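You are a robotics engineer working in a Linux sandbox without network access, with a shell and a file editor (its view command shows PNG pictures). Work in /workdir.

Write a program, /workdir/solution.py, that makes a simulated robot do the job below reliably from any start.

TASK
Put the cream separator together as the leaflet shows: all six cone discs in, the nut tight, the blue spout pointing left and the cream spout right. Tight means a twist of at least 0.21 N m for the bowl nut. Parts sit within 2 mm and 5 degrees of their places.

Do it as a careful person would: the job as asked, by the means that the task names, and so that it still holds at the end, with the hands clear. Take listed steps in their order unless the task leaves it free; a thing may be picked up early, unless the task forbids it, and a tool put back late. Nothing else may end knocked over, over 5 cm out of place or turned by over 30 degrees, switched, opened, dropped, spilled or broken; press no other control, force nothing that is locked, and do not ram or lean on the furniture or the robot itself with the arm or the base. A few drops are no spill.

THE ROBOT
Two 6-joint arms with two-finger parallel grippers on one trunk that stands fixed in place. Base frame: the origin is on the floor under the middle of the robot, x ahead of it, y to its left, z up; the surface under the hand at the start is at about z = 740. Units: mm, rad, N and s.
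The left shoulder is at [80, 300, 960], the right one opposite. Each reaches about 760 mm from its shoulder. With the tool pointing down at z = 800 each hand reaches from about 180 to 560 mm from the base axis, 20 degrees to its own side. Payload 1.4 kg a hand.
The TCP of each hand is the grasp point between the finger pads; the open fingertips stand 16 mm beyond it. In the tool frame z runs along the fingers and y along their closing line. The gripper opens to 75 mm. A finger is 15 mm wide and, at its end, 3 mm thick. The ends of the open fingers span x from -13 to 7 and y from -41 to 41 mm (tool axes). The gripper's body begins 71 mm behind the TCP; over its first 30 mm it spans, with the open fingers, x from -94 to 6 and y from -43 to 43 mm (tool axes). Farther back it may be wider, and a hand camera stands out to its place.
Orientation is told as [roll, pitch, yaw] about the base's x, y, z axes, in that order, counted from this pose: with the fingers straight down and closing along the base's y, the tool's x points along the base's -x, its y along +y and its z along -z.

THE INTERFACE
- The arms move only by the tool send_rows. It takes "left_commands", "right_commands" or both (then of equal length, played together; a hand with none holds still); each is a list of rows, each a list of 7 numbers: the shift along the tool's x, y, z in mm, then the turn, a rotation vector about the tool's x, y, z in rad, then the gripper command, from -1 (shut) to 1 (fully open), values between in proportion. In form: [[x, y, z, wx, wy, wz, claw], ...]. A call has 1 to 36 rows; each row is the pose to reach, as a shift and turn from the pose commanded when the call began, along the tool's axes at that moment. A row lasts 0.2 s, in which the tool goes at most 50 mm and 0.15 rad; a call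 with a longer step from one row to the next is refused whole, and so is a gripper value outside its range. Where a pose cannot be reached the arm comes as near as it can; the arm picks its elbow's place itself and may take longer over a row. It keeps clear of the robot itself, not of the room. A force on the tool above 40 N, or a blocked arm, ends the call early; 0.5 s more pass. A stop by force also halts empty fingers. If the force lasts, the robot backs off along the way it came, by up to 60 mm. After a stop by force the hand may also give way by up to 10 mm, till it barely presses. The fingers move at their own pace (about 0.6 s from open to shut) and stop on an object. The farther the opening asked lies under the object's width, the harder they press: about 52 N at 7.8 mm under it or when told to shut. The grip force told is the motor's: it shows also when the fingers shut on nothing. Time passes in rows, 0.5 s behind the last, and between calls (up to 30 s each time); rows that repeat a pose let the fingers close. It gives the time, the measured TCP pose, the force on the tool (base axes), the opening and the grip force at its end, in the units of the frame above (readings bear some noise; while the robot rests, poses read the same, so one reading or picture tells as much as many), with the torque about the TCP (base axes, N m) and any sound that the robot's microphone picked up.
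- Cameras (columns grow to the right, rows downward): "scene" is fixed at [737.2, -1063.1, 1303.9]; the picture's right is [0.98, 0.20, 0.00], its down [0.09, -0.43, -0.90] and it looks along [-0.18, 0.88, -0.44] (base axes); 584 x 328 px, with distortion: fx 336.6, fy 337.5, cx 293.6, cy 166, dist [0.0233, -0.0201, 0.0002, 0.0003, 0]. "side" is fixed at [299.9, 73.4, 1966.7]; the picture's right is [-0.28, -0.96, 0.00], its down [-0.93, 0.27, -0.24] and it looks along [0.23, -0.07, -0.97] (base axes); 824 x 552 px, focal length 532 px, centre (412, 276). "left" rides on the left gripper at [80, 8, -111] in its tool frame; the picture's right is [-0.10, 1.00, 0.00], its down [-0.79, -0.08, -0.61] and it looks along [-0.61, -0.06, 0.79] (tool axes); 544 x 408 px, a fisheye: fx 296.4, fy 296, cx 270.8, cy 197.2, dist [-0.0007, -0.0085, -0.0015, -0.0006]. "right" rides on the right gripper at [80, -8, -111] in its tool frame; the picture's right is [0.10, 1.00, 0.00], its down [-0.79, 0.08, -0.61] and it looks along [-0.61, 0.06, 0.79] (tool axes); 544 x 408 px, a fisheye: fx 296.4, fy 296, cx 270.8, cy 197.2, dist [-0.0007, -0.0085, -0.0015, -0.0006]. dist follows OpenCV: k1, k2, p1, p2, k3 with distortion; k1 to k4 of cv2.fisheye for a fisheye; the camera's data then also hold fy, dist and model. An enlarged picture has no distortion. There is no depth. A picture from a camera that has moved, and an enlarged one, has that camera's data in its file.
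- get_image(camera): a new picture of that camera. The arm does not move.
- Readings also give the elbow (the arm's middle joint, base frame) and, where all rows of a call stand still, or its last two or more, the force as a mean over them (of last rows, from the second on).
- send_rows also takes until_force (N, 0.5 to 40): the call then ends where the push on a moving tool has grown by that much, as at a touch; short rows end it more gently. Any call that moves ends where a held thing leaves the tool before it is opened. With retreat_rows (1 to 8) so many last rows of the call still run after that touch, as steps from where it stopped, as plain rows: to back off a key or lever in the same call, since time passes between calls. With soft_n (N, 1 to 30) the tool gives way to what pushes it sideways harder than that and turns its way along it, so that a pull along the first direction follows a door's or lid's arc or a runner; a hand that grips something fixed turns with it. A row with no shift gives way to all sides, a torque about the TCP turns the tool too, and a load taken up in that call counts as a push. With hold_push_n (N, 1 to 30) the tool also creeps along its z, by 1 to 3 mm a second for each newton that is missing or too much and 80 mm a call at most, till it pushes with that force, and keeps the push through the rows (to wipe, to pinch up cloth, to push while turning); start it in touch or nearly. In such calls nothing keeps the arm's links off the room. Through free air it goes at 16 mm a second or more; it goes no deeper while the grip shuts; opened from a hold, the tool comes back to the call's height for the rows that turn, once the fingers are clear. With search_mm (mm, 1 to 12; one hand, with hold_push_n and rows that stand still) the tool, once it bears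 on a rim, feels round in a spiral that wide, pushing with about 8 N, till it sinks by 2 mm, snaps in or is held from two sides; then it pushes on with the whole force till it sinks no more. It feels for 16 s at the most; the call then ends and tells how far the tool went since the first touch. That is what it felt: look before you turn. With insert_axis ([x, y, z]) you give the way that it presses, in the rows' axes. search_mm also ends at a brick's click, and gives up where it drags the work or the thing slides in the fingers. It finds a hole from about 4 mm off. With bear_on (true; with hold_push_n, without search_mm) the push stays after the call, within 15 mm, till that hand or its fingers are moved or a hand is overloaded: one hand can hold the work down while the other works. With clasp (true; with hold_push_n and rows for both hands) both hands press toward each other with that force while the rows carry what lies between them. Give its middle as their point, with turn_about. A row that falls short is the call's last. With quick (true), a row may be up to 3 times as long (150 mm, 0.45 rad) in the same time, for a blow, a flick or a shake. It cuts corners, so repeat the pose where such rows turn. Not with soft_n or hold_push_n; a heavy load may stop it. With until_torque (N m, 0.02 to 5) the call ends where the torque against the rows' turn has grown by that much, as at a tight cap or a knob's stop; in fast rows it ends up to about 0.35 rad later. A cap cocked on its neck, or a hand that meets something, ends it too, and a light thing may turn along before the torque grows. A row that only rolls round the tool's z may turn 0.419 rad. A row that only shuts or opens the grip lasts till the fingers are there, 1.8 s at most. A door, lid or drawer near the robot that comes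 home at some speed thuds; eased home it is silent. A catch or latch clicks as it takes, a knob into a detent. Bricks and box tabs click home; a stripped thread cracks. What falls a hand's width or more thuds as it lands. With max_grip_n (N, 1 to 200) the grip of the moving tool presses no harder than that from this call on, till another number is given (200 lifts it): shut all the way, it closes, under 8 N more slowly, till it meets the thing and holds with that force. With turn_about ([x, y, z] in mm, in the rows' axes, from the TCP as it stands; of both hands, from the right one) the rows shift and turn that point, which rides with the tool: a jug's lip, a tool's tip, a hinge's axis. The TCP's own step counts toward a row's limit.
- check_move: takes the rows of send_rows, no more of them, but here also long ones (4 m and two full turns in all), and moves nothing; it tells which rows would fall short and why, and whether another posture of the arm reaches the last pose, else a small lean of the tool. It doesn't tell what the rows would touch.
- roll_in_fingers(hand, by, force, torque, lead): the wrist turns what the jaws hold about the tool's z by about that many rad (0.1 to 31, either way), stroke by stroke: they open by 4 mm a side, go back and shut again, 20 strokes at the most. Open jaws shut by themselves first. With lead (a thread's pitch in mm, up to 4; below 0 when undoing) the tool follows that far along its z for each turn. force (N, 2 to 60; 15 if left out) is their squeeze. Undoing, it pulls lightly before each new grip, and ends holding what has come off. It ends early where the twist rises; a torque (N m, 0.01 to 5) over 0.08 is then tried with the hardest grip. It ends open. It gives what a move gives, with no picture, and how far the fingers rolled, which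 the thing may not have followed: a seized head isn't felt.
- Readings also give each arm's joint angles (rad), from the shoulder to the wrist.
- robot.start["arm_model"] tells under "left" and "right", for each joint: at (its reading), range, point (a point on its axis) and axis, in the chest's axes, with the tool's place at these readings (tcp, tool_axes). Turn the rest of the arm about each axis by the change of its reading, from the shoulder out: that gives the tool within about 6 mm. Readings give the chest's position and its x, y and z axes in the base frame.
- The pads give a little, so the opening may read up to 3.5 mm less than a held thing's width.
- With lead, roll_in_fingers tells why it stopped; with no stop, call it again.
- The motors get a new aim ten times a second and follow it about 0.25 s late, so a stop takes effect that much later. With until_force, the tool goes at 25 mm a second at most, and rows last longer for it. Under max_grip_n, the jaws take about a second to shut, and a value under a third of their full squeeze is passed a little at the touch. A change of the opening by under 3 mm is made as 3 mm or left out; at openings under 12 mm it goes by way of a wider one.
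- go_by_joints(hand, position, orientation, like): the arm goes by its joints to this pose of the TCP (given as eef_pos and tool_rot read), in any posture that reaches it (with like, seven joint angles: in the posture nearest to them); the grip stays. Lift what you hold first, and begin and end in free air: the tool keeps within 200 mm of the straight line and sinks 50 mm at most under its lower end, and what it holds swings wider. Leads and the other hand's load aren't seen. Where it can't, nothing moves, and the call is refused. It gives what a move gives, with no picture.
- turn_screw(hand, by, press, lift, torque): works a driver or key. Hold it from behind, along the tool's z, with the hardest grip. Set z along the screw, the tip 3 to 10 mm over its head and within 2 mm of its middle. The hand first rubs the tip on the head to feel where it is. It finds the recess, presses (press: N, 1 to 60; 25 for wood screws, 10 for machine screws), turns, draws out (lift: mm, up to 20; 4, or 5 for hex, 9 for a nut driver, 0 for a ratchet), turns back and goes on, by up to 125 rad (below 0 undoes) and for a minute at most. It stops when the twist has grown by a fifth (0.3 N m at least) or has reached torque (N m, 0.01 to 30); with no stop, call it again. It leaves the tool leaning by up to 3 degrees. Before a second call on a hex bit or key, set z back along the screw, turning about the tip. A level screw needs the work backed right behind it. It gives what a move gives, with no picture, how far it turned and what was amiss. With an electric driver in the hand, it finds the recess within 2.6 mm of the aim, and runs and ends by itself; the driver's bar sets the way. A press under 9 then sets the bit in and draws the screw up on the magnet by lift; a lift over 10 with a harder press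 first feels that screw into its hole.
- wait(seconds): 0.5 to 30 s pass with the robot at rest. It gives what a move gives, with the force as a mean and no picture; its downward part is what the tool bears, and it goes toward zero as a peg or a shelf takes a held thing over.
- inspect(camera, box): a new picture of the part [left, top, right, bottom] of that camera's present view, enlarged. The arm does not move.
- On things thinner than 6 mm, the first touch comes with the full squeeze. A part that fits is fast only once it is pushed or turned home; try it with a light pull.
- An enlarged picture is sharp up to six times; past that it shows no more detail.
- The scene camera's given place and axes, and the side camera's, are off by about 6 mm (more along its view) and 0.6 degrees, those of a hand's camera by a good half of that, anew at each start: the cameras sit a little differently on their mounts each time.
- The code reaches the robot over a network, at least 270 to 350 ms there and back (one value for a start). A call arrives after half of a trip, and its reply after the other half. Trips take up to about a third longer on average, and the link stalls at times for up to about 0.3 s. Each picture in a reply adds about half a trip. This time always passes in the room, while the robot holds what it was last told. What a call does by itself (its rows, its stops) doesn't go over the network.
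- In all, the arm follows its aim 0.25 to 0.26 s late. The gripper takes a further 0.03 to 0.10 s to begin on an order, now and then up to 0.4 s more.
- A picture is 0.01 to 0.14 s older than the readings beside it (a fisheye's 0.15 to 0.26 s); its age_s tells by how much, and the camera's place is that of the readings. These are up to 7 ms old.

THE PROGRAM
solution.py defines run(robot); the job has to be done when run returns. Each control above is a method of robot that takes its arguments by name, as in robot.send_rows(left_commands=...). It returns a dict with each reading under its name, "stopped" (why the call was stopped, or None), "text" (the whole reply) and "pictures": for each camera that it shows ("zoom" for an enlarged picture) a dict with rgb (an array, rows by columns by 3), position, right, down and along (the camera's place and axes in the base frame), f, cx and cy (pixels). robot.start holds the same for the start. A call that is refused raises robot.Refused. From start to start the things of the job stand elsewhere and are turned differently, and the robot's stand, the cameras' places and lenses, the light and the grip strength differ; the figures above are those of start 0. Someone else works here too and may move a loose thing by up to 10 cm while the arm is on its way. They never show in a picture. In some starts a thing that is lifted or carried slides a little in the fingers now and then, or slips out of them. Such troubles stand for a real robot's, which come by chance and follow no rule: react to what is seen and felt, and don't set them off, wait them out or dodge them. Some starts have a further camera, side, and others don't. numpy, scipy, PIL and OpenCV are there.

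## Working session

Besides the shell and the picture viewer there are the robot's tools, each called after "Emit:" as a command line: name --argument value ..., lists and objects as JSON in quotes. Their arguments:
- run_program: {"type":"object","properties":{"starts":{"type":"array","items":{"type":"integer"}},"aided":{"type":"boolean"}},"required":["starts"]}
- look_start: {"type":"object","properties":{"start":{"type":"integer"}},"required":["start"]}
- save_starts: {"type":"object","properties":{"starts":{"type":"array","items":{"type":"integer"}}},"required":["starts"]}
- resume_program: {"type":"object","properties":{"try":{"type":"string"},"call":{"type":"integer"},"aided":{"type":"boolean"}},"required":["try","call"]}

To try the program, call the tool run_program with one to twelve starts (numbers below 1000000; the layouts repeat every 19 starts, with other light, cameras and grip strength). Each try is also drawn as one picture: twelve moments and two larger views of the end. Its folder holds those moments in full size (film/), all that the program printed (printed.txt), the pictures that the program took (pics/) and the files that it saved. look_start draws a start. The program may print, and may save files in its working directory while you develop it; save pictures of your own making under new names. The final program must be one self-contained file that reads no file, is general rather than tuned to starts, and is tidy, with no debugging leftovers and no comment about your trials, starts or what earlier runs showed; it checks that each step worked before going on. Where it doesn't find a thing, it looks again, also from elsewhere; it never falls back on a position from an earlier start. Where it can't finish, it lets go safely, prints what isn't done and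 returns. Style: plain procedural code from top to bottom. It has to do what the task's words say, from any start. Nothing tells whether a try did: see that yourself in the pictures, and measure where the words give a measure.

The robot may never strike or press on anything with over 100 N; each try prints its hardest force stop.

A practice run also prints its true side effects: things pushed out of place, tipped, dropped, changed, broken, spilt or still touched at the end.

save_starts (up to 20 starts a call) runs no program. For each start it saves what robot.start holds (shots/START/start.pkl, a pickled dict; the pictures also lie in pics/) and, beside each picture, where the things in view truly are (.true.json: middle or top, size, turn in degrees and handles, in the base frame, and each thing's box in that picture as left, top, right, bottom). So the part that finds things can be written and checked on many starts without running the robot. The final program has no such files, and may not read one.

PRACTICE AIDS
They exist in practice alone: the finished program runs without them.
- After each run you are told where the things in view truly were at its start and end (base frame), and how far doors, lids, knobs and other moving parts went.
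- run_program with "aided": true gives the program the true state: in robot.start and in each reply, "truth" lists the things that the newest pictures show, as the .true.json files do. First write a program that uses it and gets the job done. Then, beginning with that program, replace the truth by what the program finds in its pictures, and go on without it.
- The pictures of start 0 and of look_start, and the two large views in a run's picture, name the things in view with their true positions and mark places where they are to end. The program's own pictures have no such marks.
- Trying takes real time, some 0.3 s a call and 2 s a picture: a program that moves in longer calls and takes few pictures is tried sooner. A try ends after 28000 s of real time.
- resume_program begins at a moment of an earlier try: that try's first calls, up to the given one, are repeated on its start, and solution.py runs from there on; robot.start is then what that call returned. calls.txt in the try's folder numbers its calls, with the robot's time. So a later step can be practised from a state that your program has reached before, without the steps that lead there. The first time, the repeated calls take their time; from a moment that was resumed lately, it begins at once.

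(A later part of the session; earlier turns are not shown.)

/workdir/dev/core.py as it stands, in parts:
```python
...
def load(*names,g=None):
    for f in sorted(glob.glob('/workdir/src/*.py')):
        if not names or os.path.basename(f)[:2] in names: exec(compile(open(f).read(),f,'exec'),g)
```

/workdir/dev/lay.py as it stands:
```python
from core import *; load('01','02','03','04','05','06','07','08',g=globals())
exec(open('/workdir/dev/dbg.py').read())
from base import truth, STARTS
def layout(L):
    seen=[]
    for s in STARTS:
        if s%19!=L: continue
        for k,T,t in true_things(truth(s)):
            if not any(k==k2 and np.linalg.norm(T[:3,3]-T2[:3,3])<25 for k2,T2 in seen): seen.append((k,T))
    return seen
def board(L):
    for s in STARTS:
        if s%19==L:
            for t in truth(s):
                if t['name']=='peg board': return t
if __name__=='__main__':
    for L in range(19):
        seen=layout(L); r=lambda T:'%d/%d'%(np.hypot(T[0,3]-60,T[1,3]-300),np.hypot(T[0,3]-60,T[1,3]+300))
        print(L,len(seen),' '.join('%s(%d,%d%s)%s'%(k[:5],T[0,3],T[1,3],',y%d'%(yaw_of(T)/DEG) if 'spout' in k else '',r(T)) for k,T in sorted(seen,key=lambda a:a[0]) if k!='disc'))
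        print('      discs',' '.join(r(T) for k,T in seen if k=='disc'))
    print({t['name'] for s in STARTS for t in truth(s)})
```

```bash
cd /workdir && ls -la --time-style=full-iso runs/028_start0 runs/028_start6 | grep -E "world|trace|calls|see_(001|100|150)" | awk '{print $7,$9}'; cat dev/canfit.py; cat dev/shape.py | head -100; cat dev/core.py dev/base.py
```

```text
00:00:00.000000000 calls.txt
23:52:54.013864137 see_001.jpg
00:00:04.001246208 see_100.jpg
00:07:08.868972467 see_150.jpg
00:39:00.648731988 trace.txt
23:52:45.969399283 world_016.pkl
23:53:29.075765105 world_036.pkl
23:54:06.310890048 world_058.pkl
23:54:43.386223176 world_079.pkl
23:55:25.084954831 world_101.pkl
23:55:53.145332972 world_120.pkl
23:56:23.630079546 world_140.pkl
23:56:56.006938534 world_160.pkl
23:57:39.100939217 world_183.pkl
23:58:33.607232713 world_203.pkl
00:02:32.879221833 world_301.pkl
00:04:42.689772901 world_369.pkl
00:05:55.472366609 world_411.pkl
00:06:29.465898773 world_428.pkl
00:07:08.932611272 world_447.pkl
00:00:00.000000000 calls.txt
23:52:52.214897280 see_001.jpg
23:59:26.733746402 see_100.jpg
00:05:39.237530777 see_150.jpg
00:24:56.156696369 trace.txt
23:52:44.249390243 world_016.pkl
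23:53:24.105122690 world_034.pkl
23:53:59.678806974 world_055.pkl
23:54:27.930346191 world_073.pkl
23:55:04.160346605 world_092.pkl
23:55:37.609676200 world_109.pkl
23:56:05.765160688 world_130.pkl
23:57:06.417996920 world_169.pkl
23:57:40.542758448 world_190.pkl
23:58:22.532501042 world_209.pkl
00:01:43.093249534 world_304.pkl
00:02:32.506871027 world_325.pkl
00:03:09.062648764 world_345.pkl
00:04:33.602594901 world_368.pkl
00:07:33.668478885 world_463.pkl
from shape import *
np.set_printoptions(precision=2,suppress=True)
V=[('6/pics/528_zoom',(658,-453,778)),('6/pics/535_zoom',(592,-95.3,982.3)),('6/pics/524_zoom',(656,-450,741)),('0/pics/507_zoom',(704,-503,743.4)),('0/pics/511_zoom',(706.3,-504,779.8)),('0/pics/514_zoom',(594.7,-106,981)),('0/pics/516_zoom',(594.8,-102.6,985))]
views=[(loadpic('/workdir/runs/028_start'+f+'.png'),t) for f,t in V]
def make(q): return [(0,0),(q['rf'],0),(q['rf'],q['hf']),(q['rm'],q['zm']),(q['rs'],q['zs']),(q['rw'],84),(88,86),(q['ri'],86),(q['rs']-3,q['zs']+1),(30,9),(0,9)]
par=dict(rf=31,hf=7,rm=65,zm=23,rs=81.1,zs=42.4,rw=86,ri=83)
C=[1,3,4,6,7]
par,poses,e=fitshape(views,make,par,[],C,halves=(24,16,12,8),shift=False)
views=[(p,t) for (p,_),(R,t) in zip(views,poses)]
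par,poses,e=fitshape(views,make,par,['rf','hf','rm','zm','rs','zs','rw','ri'],C,halves=(12,9,7,5,4,3,3),shift=False)
print({k:round(float(v),2) for k,v in par.items()},e)
for (R,t),(f,t0) in zip(poses,V): print(f,t-t0,R[:2,2]*57.3)
ims=[draw(p,R,t,make(par),C)[::-1,::-1] for (p,_),(R,t) in zip(views,poses)]
rs=lambda im:cv2.resize(im,(460,460),interpolation=cv2.INTER_CUBIC)
montage([rs(ims[2]),rs(ims[4][90:330,30:270]),rs(ims[4][90:330,230:470]),rs(ims[3]),rs(ims[6][150:330,200:380]),rs(ims[0])],3,'/workdir/tmp/a.png')
import sys; sys.path.insert(0,'/workdir/dev')
from base import *; from kin import *
from scipy.optimize import least_squares
def hidden(P,eye,prof):
    """P (n,3) and eye in the part's frame: which points does the turned profile hide?"""
    d=eye-P; r0,z0=prof[:,0],prof[:,1]; r1,z1=np.roll(r0,-1),np.roll(z0,-1)
    out=np.zeros(len(P),bool); dd=d[:,0]**2+d[:,1]**2; pd=P[:,0]*d[:,0]+P[:,1]*d[:,1]; pp=P[:,0]**2+P[:,1]**2
    with np.errstate(all='ignore'):
        for a0,b0,a1,b1 in zip(r0,z0,r1,z1):
            if a0<=0 and a1<=0: continue
            if abs(b1-b0)<0.05:
                s=(b0-P[:,2])/d[:,2]; rr=pp+2*s*pd+s*s*dd
                out|=(s>0)&(s<1)&(rr>min(a0,a1)**2)&(rr<max(a0,a1)**2)
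            else:
                k=(a1-a0)/(b1-b0); u=a0+k*(P[:,2]-b0); v=k*d[:,2]
                A=dd-v*v; B=pd-u*v; root=np.sqrt(B*B-A*(pp-u*u))
                for s in ((-B-root)/A,(-B+root)/A):
                    z=P[:,2]+s*d[:,2]; out|=(s>0)&(s<1)&(z>min(b0,b1))&(z<max(b0,b1))
    return out
def samples(prof,circles,eye,step):
    n=len(prof); seg=np.roll(prof,-1,0)-prof; L=np.linalg.norm(seg,axis=1)+1e-9; N=np.c_[seg[:,1],-seg[:,0]]/L[:,None]
    out=[]
    for i in circles:
        m=max(12,int(2*np.pi*prof[i,0]/step)); a=np.arange(m)*2*np.pi/m; b=N[i]+N[i-1]; b/=np.linalg.norm(b)
        out.append(np.c_[np.full(m,i),np.zeros(m),a,np.zeros(m),np.tile(b,(m,1))])
    e=np.hypot(eye[0],eye[1]); a0=np.arctan2(eye[1],eye[0])
    for i in range(n):
        if N[i,0]<0.2 or prof[i,0]<=0 or L[i]<2: continue
        c=(N[i]@prof[i]-N[i,1]*eye[2])/(N[i,0]*e)
        if abs(c)>=0.98: continue
        m=max(1,int(L[i]/step)); f=(np.arange(m)+0.5)/m
        for sg in (-1,1): out.append(np.c_[np.full(m,i),f,np.full(m,a0+sg*np.arccos(c)),np.ones(m),np.tile(N[i],(m,1))])
    s=np.vstack(out); P,T=pts(prof,s); off=np.c_[s[:,4]*np.cos(s[:,2]),s[:,4]*np.sin(s[:,2]),s[:,5]]
    return s[~hidden(P+0.1*off,eye,prof)]
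def pts(prof,s):
    i=s[:,0].astype(int); seg=np.roll(prof,-1,0)[i]-prof[i]; q=prof[i]+seg*s[:,1:2]; c,n=np.cos(s[:,2]),np.sin(s[:,2])
    P=np.c_[q[:,0]*c,q[:,0]*n,q[:,1]]; seg=seg/(np.linalg.norm(seg,axis=1,keepdims=True)+1e-9)
    T=np.where(s[:,3:4]>0,np.c_[seg[:,0]*c,seg[:,0]*n,seg[:,1]],np.c_[-n,c,0*c]); return P,T
def prep(p,blur=0.8):
    return cv2.GaussianBlur(np.sqrt(p['rgb'].astype(np.float32)+4),(0,0),blur)
def strips(im,uv,nr,half,along=2):
    d=np.arange(-half-1,half+2,dtype=np.float32); t=np.c_[-nr[:,1],nr[:,0]]; acc=0
    for k in range(-along,along+1):
        q=(uv+k*t)[:,None,:]+d[None,:,None]*nr[:,None,:]
        acc=acc+cv2.remap(im,q[...,0].astype(np.float32),q[...,1].astype(np.float32),cv2.INTER_LINEAR,borderMode=cv2.BORDER_REPLICATE)
    return np.linalg.norm(acc[:,2:]-acc[:,:-2],axis=2)/(2*along+1)
def outline(p,R,t,prof,circ,px=4):
    """R,t: part -> world"""
    eye=(p['position']-t)@R; s=samples(prof,circ,eye,px*np.linalg.norm(eye)/p['f']); P,T=pts(prof,s)
    uv=proj(p,P@R.T+t); tg=proj(p,(P+0.05*T)@R.T+t)-uv; ln=np.linalg.norm(tg,axis=1); nr=np.c_[tg[:,1],-tg[:,0]]/ln[:,None]
    H,W=p['rgb'].shape[:2]; ok=(uv[:,0]>3)&(uv[:,0]<W-4)&(uv[:,1]>3)&(uv[:,1]<H-4)
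    return s[ok],uv[ok],nr[ok]
def coarse(p,uv,nr,rng):
    im=prep(p,2.0); gx=cv2.Sobel(im,-1,1,0)/8; gy=cv2.Sobel(im,-1,0,1)/8; H,W=im.shape[:2]
    sc=0; b=np.round(np.arctan2(nr[:,1],nr[:,0])/np.pi*12).astype(int)%12
    for k in range(12):
        if not (b==k).any(): continue
        c,s=np.cos(k*np.pi/12),np.sin(k*np.pi/12)
        g=np.linalg.norm(gx*c+gy*s,axis=2); o=np.linalg.norm(-gx*s+gy*c,axis=2); g=np.maximum(g-1.5*o,0); g=g/(g+0.08)
        T=np.zeros((H,W),np.float32); q=np.round(uv[b==k]).astype(int); np.add.at(T,(q[:,1],q[:,0]),1)
        sc=sc+cv2.matchTemplate(np.pad(g,rng).astype(np.float32),T,cv2.TM_CCORR)
    y,x=np.unravel_index(np.argmax(sc),sc.shape); return np.array([x-rng,y-rng],float)
def edges(im,uv,nr,half):
    g=strips(im,uv,nr,half); d=np.arange(-half,half+1)
    pk=np.zeros_like(g,bool); pk[:,1:-1]=(g[:,1:-1]>=g[:,:-2])&(g[:,1:-1]>g[:,2:])
    sc=np.where(pk,g/(g+0.3)*np.exp(-0.5*(d/(half*0.6))**2),0); i=np.clip(np.argmax(sc,1),1,2*half-1); n=np.arange(len(g))
    a,b,c=g[n,i-1],g[n,i],g[n,i+1]; off=d[i]+np.clip(0.5*(a-c)/np.minimum(a-2*b+c,-1e-6),-0.5,0.5)
    return off,np.where(sc[n,i]>0,b*b/(b*b+0.2**2),0)
def fitshape(views,make,par,free,circ,halves=(14,10,7,5,4,3,3),X0=None,shift=True):
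    """views: list of [pic, t]; make(par)->profile"""
    par=dict(par); poses=[]
    for p,t in views:
        R=np.eye(3); t=np.array(t,float)
        if shift:
            s,uv,nr=outline(p,R,t,np.array(make(par),float),circ); d=coarse(p,uv,nr,90); c=proj(p,t)
            r0,r1=ray(p,c),ray(p,c+d); Q=rv(np.cross(r0,r1)); R=Q@R; t=p['position']+Q@(t-p['position'])
        poses.append((R,t))
    ims=[prep(p) for p,_ in views]; par0=dict(par)
    for it,half in enumerate(halves):
        prof=np.array(make(par),float); obs=[]
        for (p,_),im,(R,t) in zip(views,ims,poses):
            s,uv,nr=outline(p,R,t,prof,circ); off,w=edges(im,uv,nr,half); obs.append((s,uv+nr*off[:,None],nr,np.sqrt(w)))
        def un(x):
            q=dict(par); q.update({k:par[k]+x[i] for i,k in enumerate(free)}); o=len(free)
            return q,[(R@rv([x[o+5*i]*0.01,x[o+5*i+1]*0.01,0]),t+x[o+5*i+2:o+5*i+5]) for i,(R,t) in enumerate(poses)]
        def res(x):
            q,ps=un(x); pr=np.array(make(q),float); out=[]
            for (p,_),(R,t),(s,m,nr,w) in zip(views,ps,obs):
                out.append(((proj(p,pts(pr,s)[0]@R.T+t)-m)*nr).sum(1)*w)
            return np.concatenate(out+[[(q[k]-par0[k])*0.1 for k in free],x[len(free):]*0.05])
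        r=least_squares(res,np.zeros(len(free)+5*len(views)),loss='cauchy',f_scale=half/5,max_nfev=15)
        par,poses=un(r.x)
    return par,poses,np.median(np.abs(r.fun))
def draw(p,R,t,prof,circ,im=None,col=(0,255,0)):
    im=(255*(p['rgb']/255.)**0.7).astype(np.uint8) if im is None else im
    s,uv,nr=outline(p,R,t,np.array(prof,float),circ,px=6)
    for u in uv: cv2.circle(im,(int(round(u[0]*8)),int(round(u[1]*8))),6,col,-1,cv2.LINE_AA,3)
    return im
import glob,pickle,sys,os,json,time
def load(*names,g=None):
    for f in sorted(glob.glob('/workdir/src/*.py')):
        if not names or os.path.basename(f)[:2] in names: exec(compile(open(f).read(),f,'exec'),g)
import pickle, json, glob, os, numpy as np, cv2
from PIL import Image
def loadpic(path):
    p=json.load(open(path.replace('.png','.json')))
    for k in ('position','right','down','along','dist'):
        if k in p: p[k]=np.array(p[k],float)
    p['rgb']=np.array(Image.open(path).convert('RGB'))
    return p
def start(s): return pickle.load(open(f'/workdir/shots/{s}/start.pkl','rb'))
def truth(s):
    seen={}
    for f in glob.glob(f'/workdir/shots/{s}/pics/*.true.json'):
        for t in json.load(open(f))['things']: seen[(t['name'],tuple(t['centre']))]=t
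    return list(seen.values())
STARTS=sorted(int(x) for x in os.listdir('/workdir/shots'))
def camR(p):
    R=np.array([p['right'],p['down'],p['along']],float).T
    u,s,vt=np.linalg.svd(R); return u@vt
def proj(p,X,R=None,t=None):
    R=camR(p) if R is None else R; t=p['position'] if t is None else t
    c=(np.asarray(X,float)-t)@R
    fy=p.get('fy',p['f']); m=p.get('model')
    if m=='fisheye':
        r=np.hypot(c[...,0],c[...,1])+1e-12; th=np.arctan2(r,c[...,2]); k=p['dist']; t2=th*th
        s=th*(1+t2*(k[0]+t2*(k[1]+t2*(k[2]+t2*k[3]))))/r; x=c[...,0]*s; y=c[...,1]*s
    else:
        x=c[...,0]/c[...,2]; y=c[...,1]/c[...,2]
        if m=='radial':
            k1,k2,p1,p2,k3=p['dist']; r2=x*x+y*y; g=1+r2*(k1+r2*(k2+r2*k3))
            x,y=x*g+2*p1*x*y+p2*(r2+2*x*x), y*g+p1*(r2+2*y*y)+2*p2*x*y
    return np.stack([p['f']*x+p['cx'],fy*y+p['cy']],-1)
def ray(p,uv):
    uv=np.asarray(uv,float); x=(uv[...,0]-p['cx'])/p['f']; y=(uv[...,1]-p['cy'])/p.get('fy',p['f']); m=p.get('model')
    if m=='fisheye':
        d=np.hypot(x,y)+1e-12; th=d.copy(); k=p['dist']
        for _ in range(8):
            t2=th*th; th=d/(1+t2*(k[0]+t2*(k[1]+t2*(k[2]+t2*k[3]))))
        c=np.stack([x/d*np.sin(th),y/d*np.sin(th),np.cos(th)],-1)
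    else:
        if m=='radial':
            k1,k2,p1,p2,k3=p['dist']; x0,y0=x,y
            for _ in range(8):
                r2=x*x+y*y; g=1+r2*(k1+r2*(k2+r2*k3))
                x,y=(x0-2*p1*x*y-p2*(r2+2*x*x))/g,(y0-p1*(r2+2*y*y)-2*p2*x*y)/g
        c=np.stack([x,y,np.ones_like(x)],-1); c/=np.linalg.norm(c,axis=-1,keepdims=True)
    return c@camR(p).T
def onz(p,uv,z):
    d=ray(p,uv); return p['position']+d*((z-p['position'][2])/d[...,2])[...,None]
def montage(ims,cols,path=None):
    ims=list(ims)
    h=max(i.shape[0] for i in ims); w=max(i.shape[1] for i in ims)
    ims=[np.pad(i,((0,h-i.shape[0]),(0,w-i.shape[1]),(0,0))) for i in ims]
    while len(ims)%cols: ims.append(ims[0]*0)
    m=np.vstack([np.hstack(ims[i:i+cols]) for i in range(0,len(ims),cols)])
    if path: Image.fromarray(m).save(path)
    return m
```

```bash
cd /workdir && cat runs/028_start6/trace.txt | cut -c1-150 | sed -n '170,330p'
```

```text
[181]     see#72 r z necked disc fit 0.84 OK at [594.4 -97.7 947.5] axis [0. 0.] inno [-0.  -0.1 -0. ]
[181]     see#73 r z base fit 0.91 OK at [ 595.6 -100.4  740.6] axis [-0.5 -0.1] inno [ 0.4  0.5 -1.1]
[181]     see#74 r z disc 6 fit 0.89 OK at [ 594.1 -100.5  874.5] axis [-0.5 -0. ] inno [ 0.   0.  -0.6]
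[185]     lowered True to 163 is 164.3 off [-0.4  0.5] lean 0.2 r tcp [ 592.3 -100.9  940.6] open 23.8 F [2.1 1.3 0.8] M [0. 6. 0.]
[186]     lowered True to 145 is 146.1 off [ 0.4 -0.5] lean 0.2 r tcp [ 593.1 -101.9  922.4] open 23.8 F [-0.2  1.   0.4] M [-3.  8. -4.]
[190]   see#75 r z base fit 0.86 OK at [ 595.6 -100.4  740.5] axis [-0.4 -0.1] inno [-0.2  0.4 -0.7]
[190]   see#76 r z disc 6 fit 0.90 OK at [ 594.  -100.6  874.6] axis [-0.6 -0.3] inno [-0.   0.3 -0.7]
[190]   see#77 r z necked disc fit 0.85 OK at [ 594.7 -100.2  877.7] axis [-0.6 -0.1] inno [ 0.1 -0.1  0. ]
[190]   SITS necked disc True [ -0.    0.1 137.4] lean 0.2 yaw -18.3
[190] < fit True
[190] CHECKPOINT hood clock 517
[190] > fit hood
[190]   PLAN hood right tilt 55 head 30 cost 0.4 spot None slack 236
[190]   > take right hood <[-4. -2. 67.] y-150>
[192]     see#78 r w hood fit 0.81 OK at [477.8 -69.  738.6] axis [-0.2  0.5] inno [ 0.1 -1.6  2.1]
[194]     see#79 r z hood fit 0.89 OK at [478.  -69.2 738.4] axis [-0.3  0.1] inno [-0.4 -0.7  0.1]
[197]     gripped r tcp [473.8 -72.  804.9] open 32.7 F [-0.4 -1.  -0.6] M [ 2. -2. -1.]
[199]     see#80 r z hood fit 0.87 OK at [477.5 -69.8 777.5] axis [-0.2  0.2] inno [-0.3  0.1  0.1]
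[199]   < take True
[199]   > set_on right hood
[201]     see#81 r z hood fit 0.82 OK at [ 594.9 -100.5  942.5] axis [-0.  -0.1] inno [-0.  -0.   0.1]
[201]     see#82 r z base fit 0.00 NO at [ 595.7 -100.3  740.2] axis [-0.4  0. ] inno [0. 0. 0.]
[201]     see#83 r z necked disc fit 0.84 OK at [ 594.5 -100.2  877.9] axis [-0.6  0.1] inno [1.3 1.6 0.8]
[204]     lowered True to 130 is 132.1 off [0.3 0. ] lean 0.0 r tcp [ 590.6 -102.1  938.7] open 32.7 F [ 0.   0.2 -2.5] M [2. 0. 2.]
[205]     lowered True to 116 is 117.7 off [-0.   0.2] lean 0.1 r tcp [ 590.3 -102.1  924.4] open 32.7 F [ 0.8  0.  -0.8] M [ 2.  4. -5.]
[209]   see#84 r z base fit 0.88 OK at [ 595.6 -100.4  740.4] axis [-0.4  0. ] inno [-0.9  0.6  0.5]
[209]   see#85 r z necked disc fit 0.00 NO at [ 594.6 -100.2  877.8] axis [-0.6  0. ] inno [0. 0. 0.]
[209]   see#86 r z hood fit 0.90 OK at [ 593.2 -100.7  852.6] axis [0.6 0.2] inno [ 0.3  0.9 -2.1]
[209]   SITS hood True [ -1.2  -0.2 112.1] lean 1.0 yaw -9.6
[209] < fit True
[209] CHECKPOINT nut clock 565
[209] > fit nut
[209]   PLAN nut right tilt 40 head 40 cost 0.5 spot None slack 272
[209]   > take right nut <[-3. -3. 19.] y-140>
[211]     see#87 r w nut fit 0.86 OK at [363.8 -55.2 738. ] axis [0.4 0.4] inno [ 0.6 -2.8  1.1]
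[213]     see#88 r z nut fit 0.80 OK at [363.9 -54.8 737.4] axis [0.1 0. ] inno [ 0.6 -1.1  1.4]
[215]     gripped r tcp [360.  -58.1 756.1] open 28.7 F [-1.3 -1.1  2.2] M [-1.  2.  1.]
[217]     see#89 r z nut fit 0.87 OK at [364.1 -54.1 777.1] axis [ 0.1 -0.2] inno [ 0.5 -0.2 -0.2]
[217]   < take True
[217]   > set_on right nut
[219]     see#90 r z nut fit 0.92 OK at [594.5 -99.9 941.9] axis [0.2 0.1] inno [ 0.  -0.1  0.4]
[219]     see#91 r z base fit 0.90 OK at [ 595.5 -100.4  740.6] axis [-0.5 -0.1] inno [ 0.   1.1 -0.1]
[219]     see#92 r z hood fit 0.87 OK at [ 592.7 -100.9  853. ] axis [0.6 0.3] inno [-0.1  0.7 -1.6]
[223]     lowered True to 186 is 188.2 off [0.  0.6] lean 0.1 r tcp [ 589.6 -101.8  947.5] open 28.4 F [1.8 0.2 0.5] M [-4.  2.  1.]
[227]   see#93 r z base fit 0.92 OK at [ 595.6 -100.4  740.4] axis [0.1 0.2] inno [-0.   0.2 -0.8]
[227]   see#94 r z hood fit 0.87 OK at [ 593.  -100.8  852.9] axis [0.4 0.1] inno [-0.   0.4 -0.5]
[227]   see#95 r z nut fit 0.80 OK at [ 594.2 -100.5  928.5] axis [-0.5 -0.1] inno [-0.2  0.2 -0.4]
[227]   SITS nut True [ -0.1  -0.2 188.2] lean 0.1 yaw -20.0
[227]   > tighten
[229]     see#96 r z hood fit 0.92 OK at [ 593.1 -100.7  852.6] axis [0.6 0.5] inno [ 0.1 -0.5 -0.5]
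[229]     see#97 r z nut fit 0.80 OK at [ 594.8 -100.5  928.4] axis [-0.5  0.1] inno [ 0.5 -0.3  0.5]
[232]     see#98 r z hood fit 0.85 OK at [ 592.9 -101.2  853.1] axis [0.6 0.1] inno [ 1.1  3.5 -1.4]
[232]     see#99 r z nut fit 0.86 OK at [ 594.3 -100.3  928.8] axis [-0.5 -0.2] inno [0.1 0.2 0.2]
[234]     gripped r tcp [ 593.9 -105.1  942.5] open 28.1 F [ 0.4 -0.3  0.7] M [-3. -4.  1.]
[235]     stroke True r tcp [590.6 -94.5 938.6] open 27.1 F [-3.5 -3.6  0.1] M [ -3. -13.  -3.]
[239]     gripped r tcp [ 594.  -104.8  940.6] open 28.1 F [-1.6  0.1 -0.8] M [7. 7. 5.]
[240]     stroke True r tcp [591.9 -95.1 936.6] open 28.1 F [-2.3 -4.2 -0.1] M [  8. -14.   2.]
[243]     see#100 r z hood fit 0.94 OK at [ 593.  -100.9  852.9] axis [0.6 0.4] inno [-0.1 -0.8  0.6]
[243]     see#101 r z nut fit 0.83 OK at [ 594.7 -100.6  927.5] axis [-0.6  0.1] inno [0.1 0.  0.8]
[245]     gripped r tcp [ 592.6 -104.8  940. ] open 29.0 F [ 0.1 -1.1  0.2] M [-13. -13.  -6.]
[246]     stroke True r tcp [591.3 -97.2 936.1] open 29.0 F [-3.7 -4.5  0.9] M [  4. -15.   1.]
[249]     see#102 r z hood fit 0.94 OK at [ 593.  -100.9  852.9] axis [0.6 0.4] inno [ 0.2 -0.6  0.3]
[249]     see#103 r z nut fit 0.76 OK at [ 594.6 -100.5  926.8] axis [-0.6  0.2] inno [ 0.2 -0.2  0.4]
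[251]     gripped r tcp [ 592.6 -105.4  938.3] open 29.0 F [-4.   0.  -0.8] M [6. 0. 4.]
[252]     stroke True r tcp [591.1 -97.2 934.8] open 28.7 F [-1.8 -2.5 -0.3] M [ 9. -7.  4.]
[255]     see#104 r z hood fit 0.93 OK at [ 592.9 -100.8  852.9] axis [0.6 0.4] inno [ 0.3 -0.5 -0.1]
[255]     see#105 r z nut fit 0.73 OK at [ 594.7 -100.4  926.1] axis [-0.6  0.5] inno [ 0.3 -0.1  0.4]
[257]     gripped r tcp [ 592.7 -105.6  938.9] open 28.1 F [-4.2  1.1  0. ] M [9. 3. 1.]
[258]     stroke True r tcp [592.2 -98.3 935.3] open 27.1 F [-2.2 -3.9  0.6] M [  9. -14.   2.]
[264]     gripped r tcp [ 592.8 -104.8  940.2] open 27.7 F [-5.2  0.8  0. ] M [ -2. -11.   2.]
[265]     stroke True r tcp [592.1 -98.4 936.3] open 27.1 F [-3.3 -4.4  1.3] M [  7. -10.   7.]
[269]     gripped r tcp [ 592.9 -105.   937.9] open 28.4 F [-4.7  0.8  0. ] M [-1. -8.  3.]
[270]     stroke True r tcp [591.6 -97.9 934.3] open 28.1 F [1.6 0.1 1.5] M [4. 6. 7.]
[273]     see#106 r z hood fit 0.93 OK at [ 592.8 -100.8  852.9] axis [0.5 0.4] inno [ 0.6 -0.3 -0.7]
[273]     see#107 r z nut fit 0.75 OK at [ 593.9 -100.1  923.3] axis [-0.6 -1. ] inno [-0.3 -0.3 -1.1]
[276]     gripped r tcp [ 593.7 -104.2  938. ] open 29.0 F [-5.   0.7  0.1] M [  1. -16.  -1.]
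[277]     stroke True r tcp [593.4 -99.1 934.1] open 29.0 F [-1.4 -4.4  0.7] M [ 8. -8. 13.]
[280]     see#108 r z hood fit 0.93 OK at [ 592.9 -100.8  852.9] axis [0.5 0.5] inno [ 0.6 -0.1 -0.6]
[280]     see#109 r z nut fit 0.76 OK at [ 593.8 -100.1  922.4] axis [-0.5 -1. ] inno [-0.3  0.3 -1. ]
[282]     gripped r tcp [ 593.8 -105.7  936.2] open 29.0 F [-3.4  1.1  0.9] M [-1.  0. -4.]
[283]     stroke True r tcp [593.1 -98.6 932.8] open 28.7 F [-1.4 -4.6  0.6] M [ 3. -8.  2.]
[286]     see#110 r z hood fit 0.93 OK at [ 593.  -100.8  852.9] axis [0.6 0.4] inno [ 0.4 -0.2 -0.3]
[286]     see#111 r z nut fit 0.74 OK at [593.8 -99.9 921.6] axis [-0.4 -1. ] inno [-0.1  0.3 -1.2]
[288]     gripped r tcp [ 593.7 -105.3  933.7] open 27.4 F [ 2.3 -0.2  0.5] M [-12.   3.  -4.]
[289]     stroke True r tcp [593.  -99.  930.1] open 27.1 F [-1.  -4.7  0.2] M [-9. -1. -3.]
[293]     gripped r tcp [ 593.7 -105.2  934.4] open 27.7 F [-3.9  0.4 -0.5] M [-8. -4.  1.]
[294]     stroke True r tcp [592.9 -98.8 931.1] open 27.1 F [-0.2 -4.5  0. ] M [ 1. -5.  7.]
[299]     gripped r tcp [ 593.4 -104.2  934.8] open 28.4 F [1.3 0.  0.3] M [-13.  -4.   1.]
[300]     stroke True r tcp [592.6 -98.8 931.1] open 28.4 F [-1.4 -3.2  1. ] M [-2.  4.  1.]
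[303]     see#112 r z hood fit 0.93 OK at [ 593.  -100.9  852.9] axis [0.5 0.5] inno [ 0.1 -0.3  0.5]
[303]     see#113 r z nut fit 0.80 OK at [ 594.6 -100.6  920.3] axis [-1.  -1.2] inno [-0.3  0.4  0.8]
[304]   < tighten True
[304] < fit True
[304] CHECKPOINT milk spout clock 863
[304] > fit milk spout
[304]   PLAN milk spout left tilt 55 head -31 cost 3.4 spot None slack 15
[304]   > take left milk spout <[ 53. -28.  38.] y60>
[307]     see#114 l w milk spout fit 0.76 OK at [690.6 153.4 742. ] axis [-0.2 -0.2] yaw 88.8 inno [-0.1  2.6 -0.1]
[309]     see#115 l z milk spout fit 0.76 OK at [690.4 153.7 742.2] axis [-0.3 -0. ] yaw 92.5 inno [ 0.2  0.4 -0.7]
[311]     gripped l tcp [717.1 207.8 780.4] open 3.6 F [-4.6  0.4 -0.4] M [ 0. -2. -3.]
[313]     see#116 l z milk spout fit 0.78 OK at [690.5 154.8 782.1] axis [0.3 1.8] yaw 93.6 inno [ 1.1  1.7 -0.4]
[313]   < take True
[313]   > set_on left milk spout
[315]     see#117 l z milk spout fit 0.78 OK at [ 597.  -102.2  944.3] axis [-3.8  2.7] yaw 89.0 inno [-0.1  0.2 -0.1]
[315]     see#118 l z base fit 0.90 OK at [ 595.5 -100.2  740.6] axis [-0.4  0. ] inno [-0.7  1.3  0.1]
[315]     see#119 l z hood fit 0.87 OK at [ 592.8 -100.6  853.1] axis [0.5 0.3] inno [ 0.3  0.7 -0.7]
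[317]     lowered True to 150 is 150.9 off [ 1.6 -0.8] lean 0.4 l tcp [625.1 -50.6 929.5] open 3.6 F [-0.4 -0.6 -1.1] M [ 6. -5. -2.]
[319]     wiggled True l tcp [623.4 -48.3 879.1] open 3.6 F [ 0.  -0.4 -1.2] M [ 6. -2.  1.]
[320]     lowered True to 98 is 100.1 off [0.8 0.3] lean 0.3 l tcp [624.8 -49.6 878.9] open 3.6 F [ 3.1 -2.7 -0.3] M [ 4. -1. -3.]
[325]   see#120 l z base fit 0.75 OK at [ 595.8 -100.5  740. ] axis [-0.2 -0.2] inno [-1.7 -1.6 -0.7]
[325]   see#121 l z hood fit 0.79 OK at [ 592.8 -100.8  853.2] axis [0.6 0.3] inno [ 0.   1.1 -0.8]
[325]   see#122 l z milk spout fit 0.75 OK at [ 595.6 -101.9  840.8] axis [-0.5  0.2] yaw 89.7 inno [-0.7  0.8  1.5]
[325]   SITS milk spout True [  0.2  -1.1 100.9] lean 0.2 yaw 89.7
[325] < fit True
[325] CHECKPOINT cream spout clock 928
[325] > fit cream spout
[325]   PLAN cream spout right tilt 45 head 11 cost 0.5 spot None slack 296
[325]   > take right cream spout <[-56. -23.  39.] y-70>
[328]     see#123 r w cream spout fit 0.82 OK at [ 449.6 -303.8  739.6] axis [-0.5  0.2] yaw -98.5 inno [-0.1  0.8  2.3]
[330]     see#124 r z cream spout fit 0.80 OK at [ 449.8 -303.8  739.6] axis [-0.6  0.1] yaw -98.6 inno [-0.1  0.2  0.4]
[332]     gripped r tcp [ 435.6 -245.6  779.4] open 4.0 F [ 0.3 -0.4  1.7] M [2. 8. 1.]
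[334]     see#125 r z cream spout fit 0.77 OK at [ 452.  -303.3  780.8] axis [-0.9  1.2] yaw -97.8 inno [0.1 0.3 2.1]
[334]   < take True
[334]   > set_on right cream spout
[336]     see#126 r z cream spout fit 0.77 OK at [ 594.5 -100.   942.1] axis [ 0.3 -0.6] yaw -88.8 inno [ 0.3 -0.2 -0.1]
[336]     see#127 r z milk spout fit 0.69 OK at [ 595.3 -101.5  840.9] axis [-0.5  0.2] yaw 89.8 inno [ 0.6 -0.4  1.6]
[339]     lowered True to 160 is 161.5 off [0.4 0.5] lean 0.1 r tcp [572.5 -45.5 942.4] open 4.0 F [-0.4  0.1 -0.7] M [8. 5. 1.]
[340]     lowered True to 134 is 137.1 off [ 0.5 -0. ] lean 0.3 r tcp [572.9 -46.  917.8] open 4.0 F [2.4 1.8 1.2] M [-6. 17.  1.]
[345]   see#128 r z milk spout fit 0.84 OK at [ 595.4 -101.5  840.9] axis [-0.6  0.1] yaw 89.8 inno [-0.2 -0.   0.9]
[345]   see#129 r z cream spout fit 0.79 OK at [ 594.8 -101.   877. ] axis [-0.4 -0. ] yaw -89.4 inno [-0.8  0.6 -0.3]
[345]   SITS cream spout True [  0.2  -0.5 136.6] lean 0.0 yaw -89.4
[345] < fit True
[345] CHECKPOINT chamber clock 983
[345] > fit chamber
[345]   PLAN chamber right tilt 50 head 10 cost 0.5 spot None slack 49
[345]   > take right chamber <[  2. -35.  57.] y-170>
[347]     see#130 r w chamber fit 0.87 OK at [ 696.9 -237.9  743. ] axis [-0.6  0.1] inno [-2.   4.7 -2.2]
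[349]     see#131 r z chamber fit 0.86 OK at [ 697.  -238.4  743.3] axis [-0.6  0.1] inno [-1.2  1.  -0.3]
[351]     gripped r tcp [ 699.3 -273.4  800.3] open 4.3 F [-0.5 -0.3  0. ] M [-4.  6. -5.]
[353]     see#132 r z chamber fit 0.89 OK at [ 700.1 -239.4  786.6] axis [-1.  -0.6] inno [-1.2  0.6  0.9]
[353]   < take True
[353]   > set_on right chamber
[355]     see#133 r z chamber fit 0.85 OK at [ 595.9 -100.2  945.6] axis [-0.3 -0.4] inno [0.1 0.  0.1]
[355]     see#134 r z cream spout fit 0.87 OK at [ 594.9 -100.8  877. ] axis [-0.7 -0.1] yaw -89.0 inno [1.6 1.3 1.1]
[359]     wiggled True r tcp [ 602.2 -133.9  972.6] open 4.3 F [-0.2  0.9  0.6] M [ 0. -1.  1.]
[361]     wiggled True r tcp [ 600.7 -134.7  971.7] open 4.3 F [1.5 0.7 1.2] M [0. 2. 0.]
[363]     wiggled True r tcp [ 601.3 -134.9  969.1] open 4.3 F [-0.6 -0.1  0.4] M [-5. -2.  1.]
[364]     lowered True to 170 is 173.0 off [ 0.2 -0.8] lean 0.4 r tcp [ 601.6 -133.7  970.3] open 4.3 F [2.8 1.  2.6] M [-9. 21.  9.]
[368]   see#135 r z cream spout fit 0.77 OK at [ 594.5 -101.   877.7] axis [-0.5 -0.1] yaw -89.4 inno [-0.2  3.4  1.2]
[368]   see#136 r z chamber fit 0.85 OK at [ 594.3 -100.9  910.7] axis [-0.5  0.1] inno [-0.4 -1.7 -0.4]
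[368]   SITS chamber True [ -0.2  -0.5 170.4] lean 0.1 yaw 10.0
[368] < fit True
[368] CHECKPOINT float clock 1050
[368] > fit float
[368]   PLAN float right tilt 42 head -30 cost 0.8 spot None slack 163
[368]   > take right float <[-3.  2. 29.] y150>
[370]     see#137 r w float fit 0.78 OK at [ 489.  -571.9  742.3] axis [-0.2  0.2] inno [-1.5  4.6  4. ]
[372]     see#138 r z float fit 0.62 OK at [ 489.6 -572.2  742.9] axis [-0.5  0.2] inno [-0.1  1.9  1.2]
[374]     gripped r tcp [ 487.2 -570.3  771.6] open 10.6 F [-2.   0.5  0.7] M [-3. -3.  3.]
[376]     see#139 r z float fit 0.52 OK at [ 490.5 -571.   782.9] axis [-0.4  0.5] inno [1.  0.  0.5]
[376]   < take True
```

```bash
cd /workdir/dev && python lay.py | grep -v "^      discs" | cut -c1-420
```

```text
0 15 can(707,-496)1025/676 chamb(648,-283)828/588 cream(439,-275,y-96)689/380 float(526,-559)977/533 hood(479,-68)557/478 milk (662,20,y117)664/682 necke(482,58)486/553 nut(395,-79)505/401 ring(395,323)335/707
1 15 can(701,-527)1046/680 chamb(805,-247)924/746 cream(557,-252,y-96)743/500 float(515,-559)972/523 hood(502,-100)596/485 milk (701,30,y84)695/721 necke(541,29)552/582 nut(409,-176)590/370 ring(478,301)418/732
2 15 can(680,-534)1039/662 chamb(621,-296)818/561 cream(440,-248,y-79)667/384 float(488,-573)972/507 hood(751,-243)878/693 milk (671,198,y-93)620/789 necke(525,81)513/601 nut(471,-50)539/481 ring(446,349)389/755
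3 15 can(661,-392)916/608 chamb(711,-96)761/682 cream(499,-100,y-97)594/482 float(461,-381)790/409 hood(747,32)737/763 milk (640,280,y87)580/820 necke(518,106)497/612 nut(437,22)468/495 ring(409,363)354/749
4 15 can(799,-486)1078/762 chamb(696,-210)815/642 cream(425,-249,y-89)659/368 float(504,-440)862/465 hood(491,-130)608/463 milk (655,177,y-84)607/763 necke(494,56)497/561 nut(457,-43)524/472 ring(437,328)378/732
5 15 can(709,-452)993/666 chamb(773,-49)793/755 cream(525,-191,y-65)676/477 float(488,-451)864/453 hood(481,13)509/524 milk (699,204,y121)646/814 necke(517,198)468/675 nut(413,-66)508/423 ring(432,464)406/849
6 15 can(656,-449)957/614 chamb(695,-235)830/638 cream(447,-303,y-99)717/387 float(486,-566)965/502 hood(477,-69)556/476 milk (690,152,y93)648/776 necke(516,72)509/588 nut(365,-55)468/391 ring(458,345)400/757
7 15 can(730,-448)1004/686 chamb(713,-163)800/667 cream(481,-207,y-77)660/431 float(457,-412)815/412 hood(491,-71)568/488 milk (684,152,y-21)641/771 necke(532,73)523/601 nut(421,-34)491/448 ring(450,340)392/749
8 15 can(700,-530)1048/680 chamb(794,-229)904/737 cream(521,-223,y-97)697/467 float(440,-553)933/456 hood(612,9)624/632 milk (651,179,y105)603/761 necke(501,58)503/568 nut(482,-33)537/499 ring(404,320)344/709
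9 15 can(616,-484)961/585 chamb(772,-156)845/726 cream(445,-284,y14)700/385 float(420,-548)921/437 hood(598,24)604/628 milk (634,211,y72)581/769 necke(487,59)490/557 nut(450,-63)532/456 ring(404,325)344/713
10 15 can(762,-344)952/703 chamb(765,-99)810/733 cream(535,-215,y88)701/483 float(557,-413)869/509 hood(503,70)499/577 milk (687,300,y96)627/868 necke(548,197)498/696 nut(419,37)445/492 ring(456,461)427/857
11 15 can(678,-501)1011/649 chamb(706,-243)843/648 cream(436,-243,y-89)660/380 float(486,-553)953/495 hood(751,-44)771/736 milk (647,105,y95)618/713 necke(496,72)492/573 nut(425,-55)509/439 ring(428,343)370/740
12 15 can(745,-393)974/691 chamb(787,-141)850/744 cream(500,-250,y-92)704/443 float(522,-534)953/517 hood(534,-31)578/545 milk (717,260,y-100)658/863 necke(542,113)517/634 nut(448,-149)593/416 ring(445,375)392/777
13 15 can(751,-413)992/700 chamb(679,-119)747/644 cream(521,-101,y-175)612/502 float(517,-268)729/458 hood(524,94)507/608 milk (690,226,y89)634/820 necke(553,199)503/701 nut(574,-1)595/594 ring(448,458)418/851
14 15 can(586,-554)1002/584 chamb(653,-261)816/594 cream(464,-260,y-95)690/406 float(366,-479)836/354 hood(490,-63)562/490 milk (639,92,y-89)615/700 necke(499,71)495/574 nut(483,-146)614/450 ring(399,332)340/717
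15 15 can(744,-400)978/691 chamb(706,-194)813/654 cream(500,-200,y-90)666/451 float(478,-410)823/432 hood(467,-4)508/503 milk (715,241,y-108)658/849 necke(548,93)530/626 nut(529,-99)615/510 ring(471,361)415/778
16 15 can(713,-546)1068/697 chamb(687,-230)820/630 cream(497,-224,y-88)682/444 float(523,-422)857/478 hood(504,-50)565/509 milk (692,154,y-74)649/779 necke(548,51)547/601 nut(418,-70)514/425 ring(460,315)400/733
17 15 can(583,-658)1091/633 chamb(728,-409)974/676 cream(518,-324,y-159)774/459 float(411,-522)893/415 hood(461,-180)625/418 milk (661,65,y98)645/703 necke(513,-36)564/524 nut(367,-161)553/337 ring(429,230)375/645
18 15 can(721,-487)1027/686 chamb(739,-239)866/681 cream(426,-277,y-92)683/367 float(430,-468)852/406 hood(487,-72)566/484 milk (658,82,y-87)636/710 necke(532,84)519/608 nut(480,-169)629/439 ring(416,337)357/729
{'sealing ring', 'bowl hood', 'cream spout', 'float', 'milk can', 'bowl nut', 'peg board', 'cone disc', 'milk spout', 'necked disc', 'float chamber'}
```

```bash
cd /workdir && cat shots/0/pics/000_side.true.json | python -c "
import json,sys
d=json.load(sys.stdin)
print({k:v for k,v in d.items() if k!='things'})
for t in d['things']: print({k:v for k,v in t.items() if k!='box'})
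" | cut -c1-260; ls start0/pics
```

```text
{'time_s': 0.0}
{'name': 'sealing ring', 'centre': [395.0, 323.0, 762.0], 'size': [72.0, 72.0, 4.0], 'yaw': -91.0, 'tilt': 0, 'foot_top_z': [760.0, 764.0]}
{'name': 'cone disc', 'centre': [394.0, 235.0, 769.0], 'size': [60.0, 60.0, 18.0], 'yaw': -91.0, 'tilt': 0, 'foot_top_z': [760.0, 778.0]}
{'name': 'cone disc', 'centre': [393.0, 147.0, 769.0], 'size': [60.0, 60.0, 18.0], 'yaw': -91.0, 'tilt': 0, 'foot_top_z': [760.0, 778.0]}
{'name': 'cone disc', 'centre': [392.0, 59.0, 769.0], 'size': [60.0, 60.0, 18.0], 'yaw': -91.0, 'tilt': 0, 'foot_top_z': [760.0, 778.0]}
{'name': 'cone disc', 'centre': [485.0, 322.0, 769.0], 'size': [60.0, 60.0, 18.0], 'yaw': -91.0, 'tilt': 0, 'foot_top_z': [760.0, 778.0]}
{'name': 'cone disc', 'centre': [484.0, 234.0, 769.0], 'size': [60.0, 60.0, 18.0], 'yaw': -91.0, 'tilt': 0, 'foot_top_z': [760.0, 778.0]}
{'name': 'cone disc', 'centre': [483.0, 146.0, 769.0], 'size': [60.0, 60.0, 18.0], 'yaw': -91.0, 'tilt': 0, 'foot_top_z': [760.0, 778.0]}
{'name': 'necked disc', 'centre': [482.0, 58.0, 778.0], 'size': [60.0, 60.0, 36.0], 'yaw': -91.0, 'tilt': 0, 'foot_top_z': [760.0, 796.0]}
{'name': 'bowl hood', 'centre': [479.0, -68.0, 773.0], 'size': [70.0, 70.0, 67.0], 'yaw': -83.0, 'tilt': 0, 'foot_top_z': [740.0, 807.0]}
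{'name': 'milk spout', 'centre': [646.0, 53.0, 770.0], 'size': [197.0, 123.0, 60.0], 'yaw': 117.0, 'tilt': 0, 'foot_top_z': [740.0, 800.0]}
{'name': 'cream spout', 'centre': [436.0, -312.0, 761.0], 'size': [197.0, 123.0, 42.0], 'yaw': -96.0, 'tilt': 0, 'foot_top_z': [740.0, 782.0]}
{'name': 'float chamber', 'centre': [648.0, -283.0, 768.0], 'size': [123.0, 123.0, 56.0], 'yaw': 103.0, 'tilt': 0, 'foot_top_z': [740.0, 796.0]}
{'name': 'float', 'centre': [526.0, -559.0, 752.0], 'size': [58.0, 58.0, 25.0], 'yaw': -35.0, 'tilt': 0, 'foot_top_z': [740.0, 765.0]}
{'name': 'milk can', 'centre': [707.0, -496.0, 783.0], 'size': [176.0, 176.0, 86.0], 'yaw': -154.0, 'tilt': 0, 'foot_top_z': [740.0, 826.0]}
{'name': 'bowl nut', 'centre': [395.0, -79.0, 746.0], 'size': [30.0, 30.0, 12.0], 'yaw': -22.0, 'tilt': 0, 'foot_top_z': [740.0, 752.0]}
{'name': 'peg board', 'centre': [439.0, 191.0, 760.0], 'size': [336.0, 160.0, 41.0], 'yaw': -91.0, 'tilt': 0, 'foot_top_z': [740.0, 781.0]}
000_left.json
000_left.png
000_right.json
000_right.png
000_scene.json
000_scene.png
000_side.json
000_side.png
```

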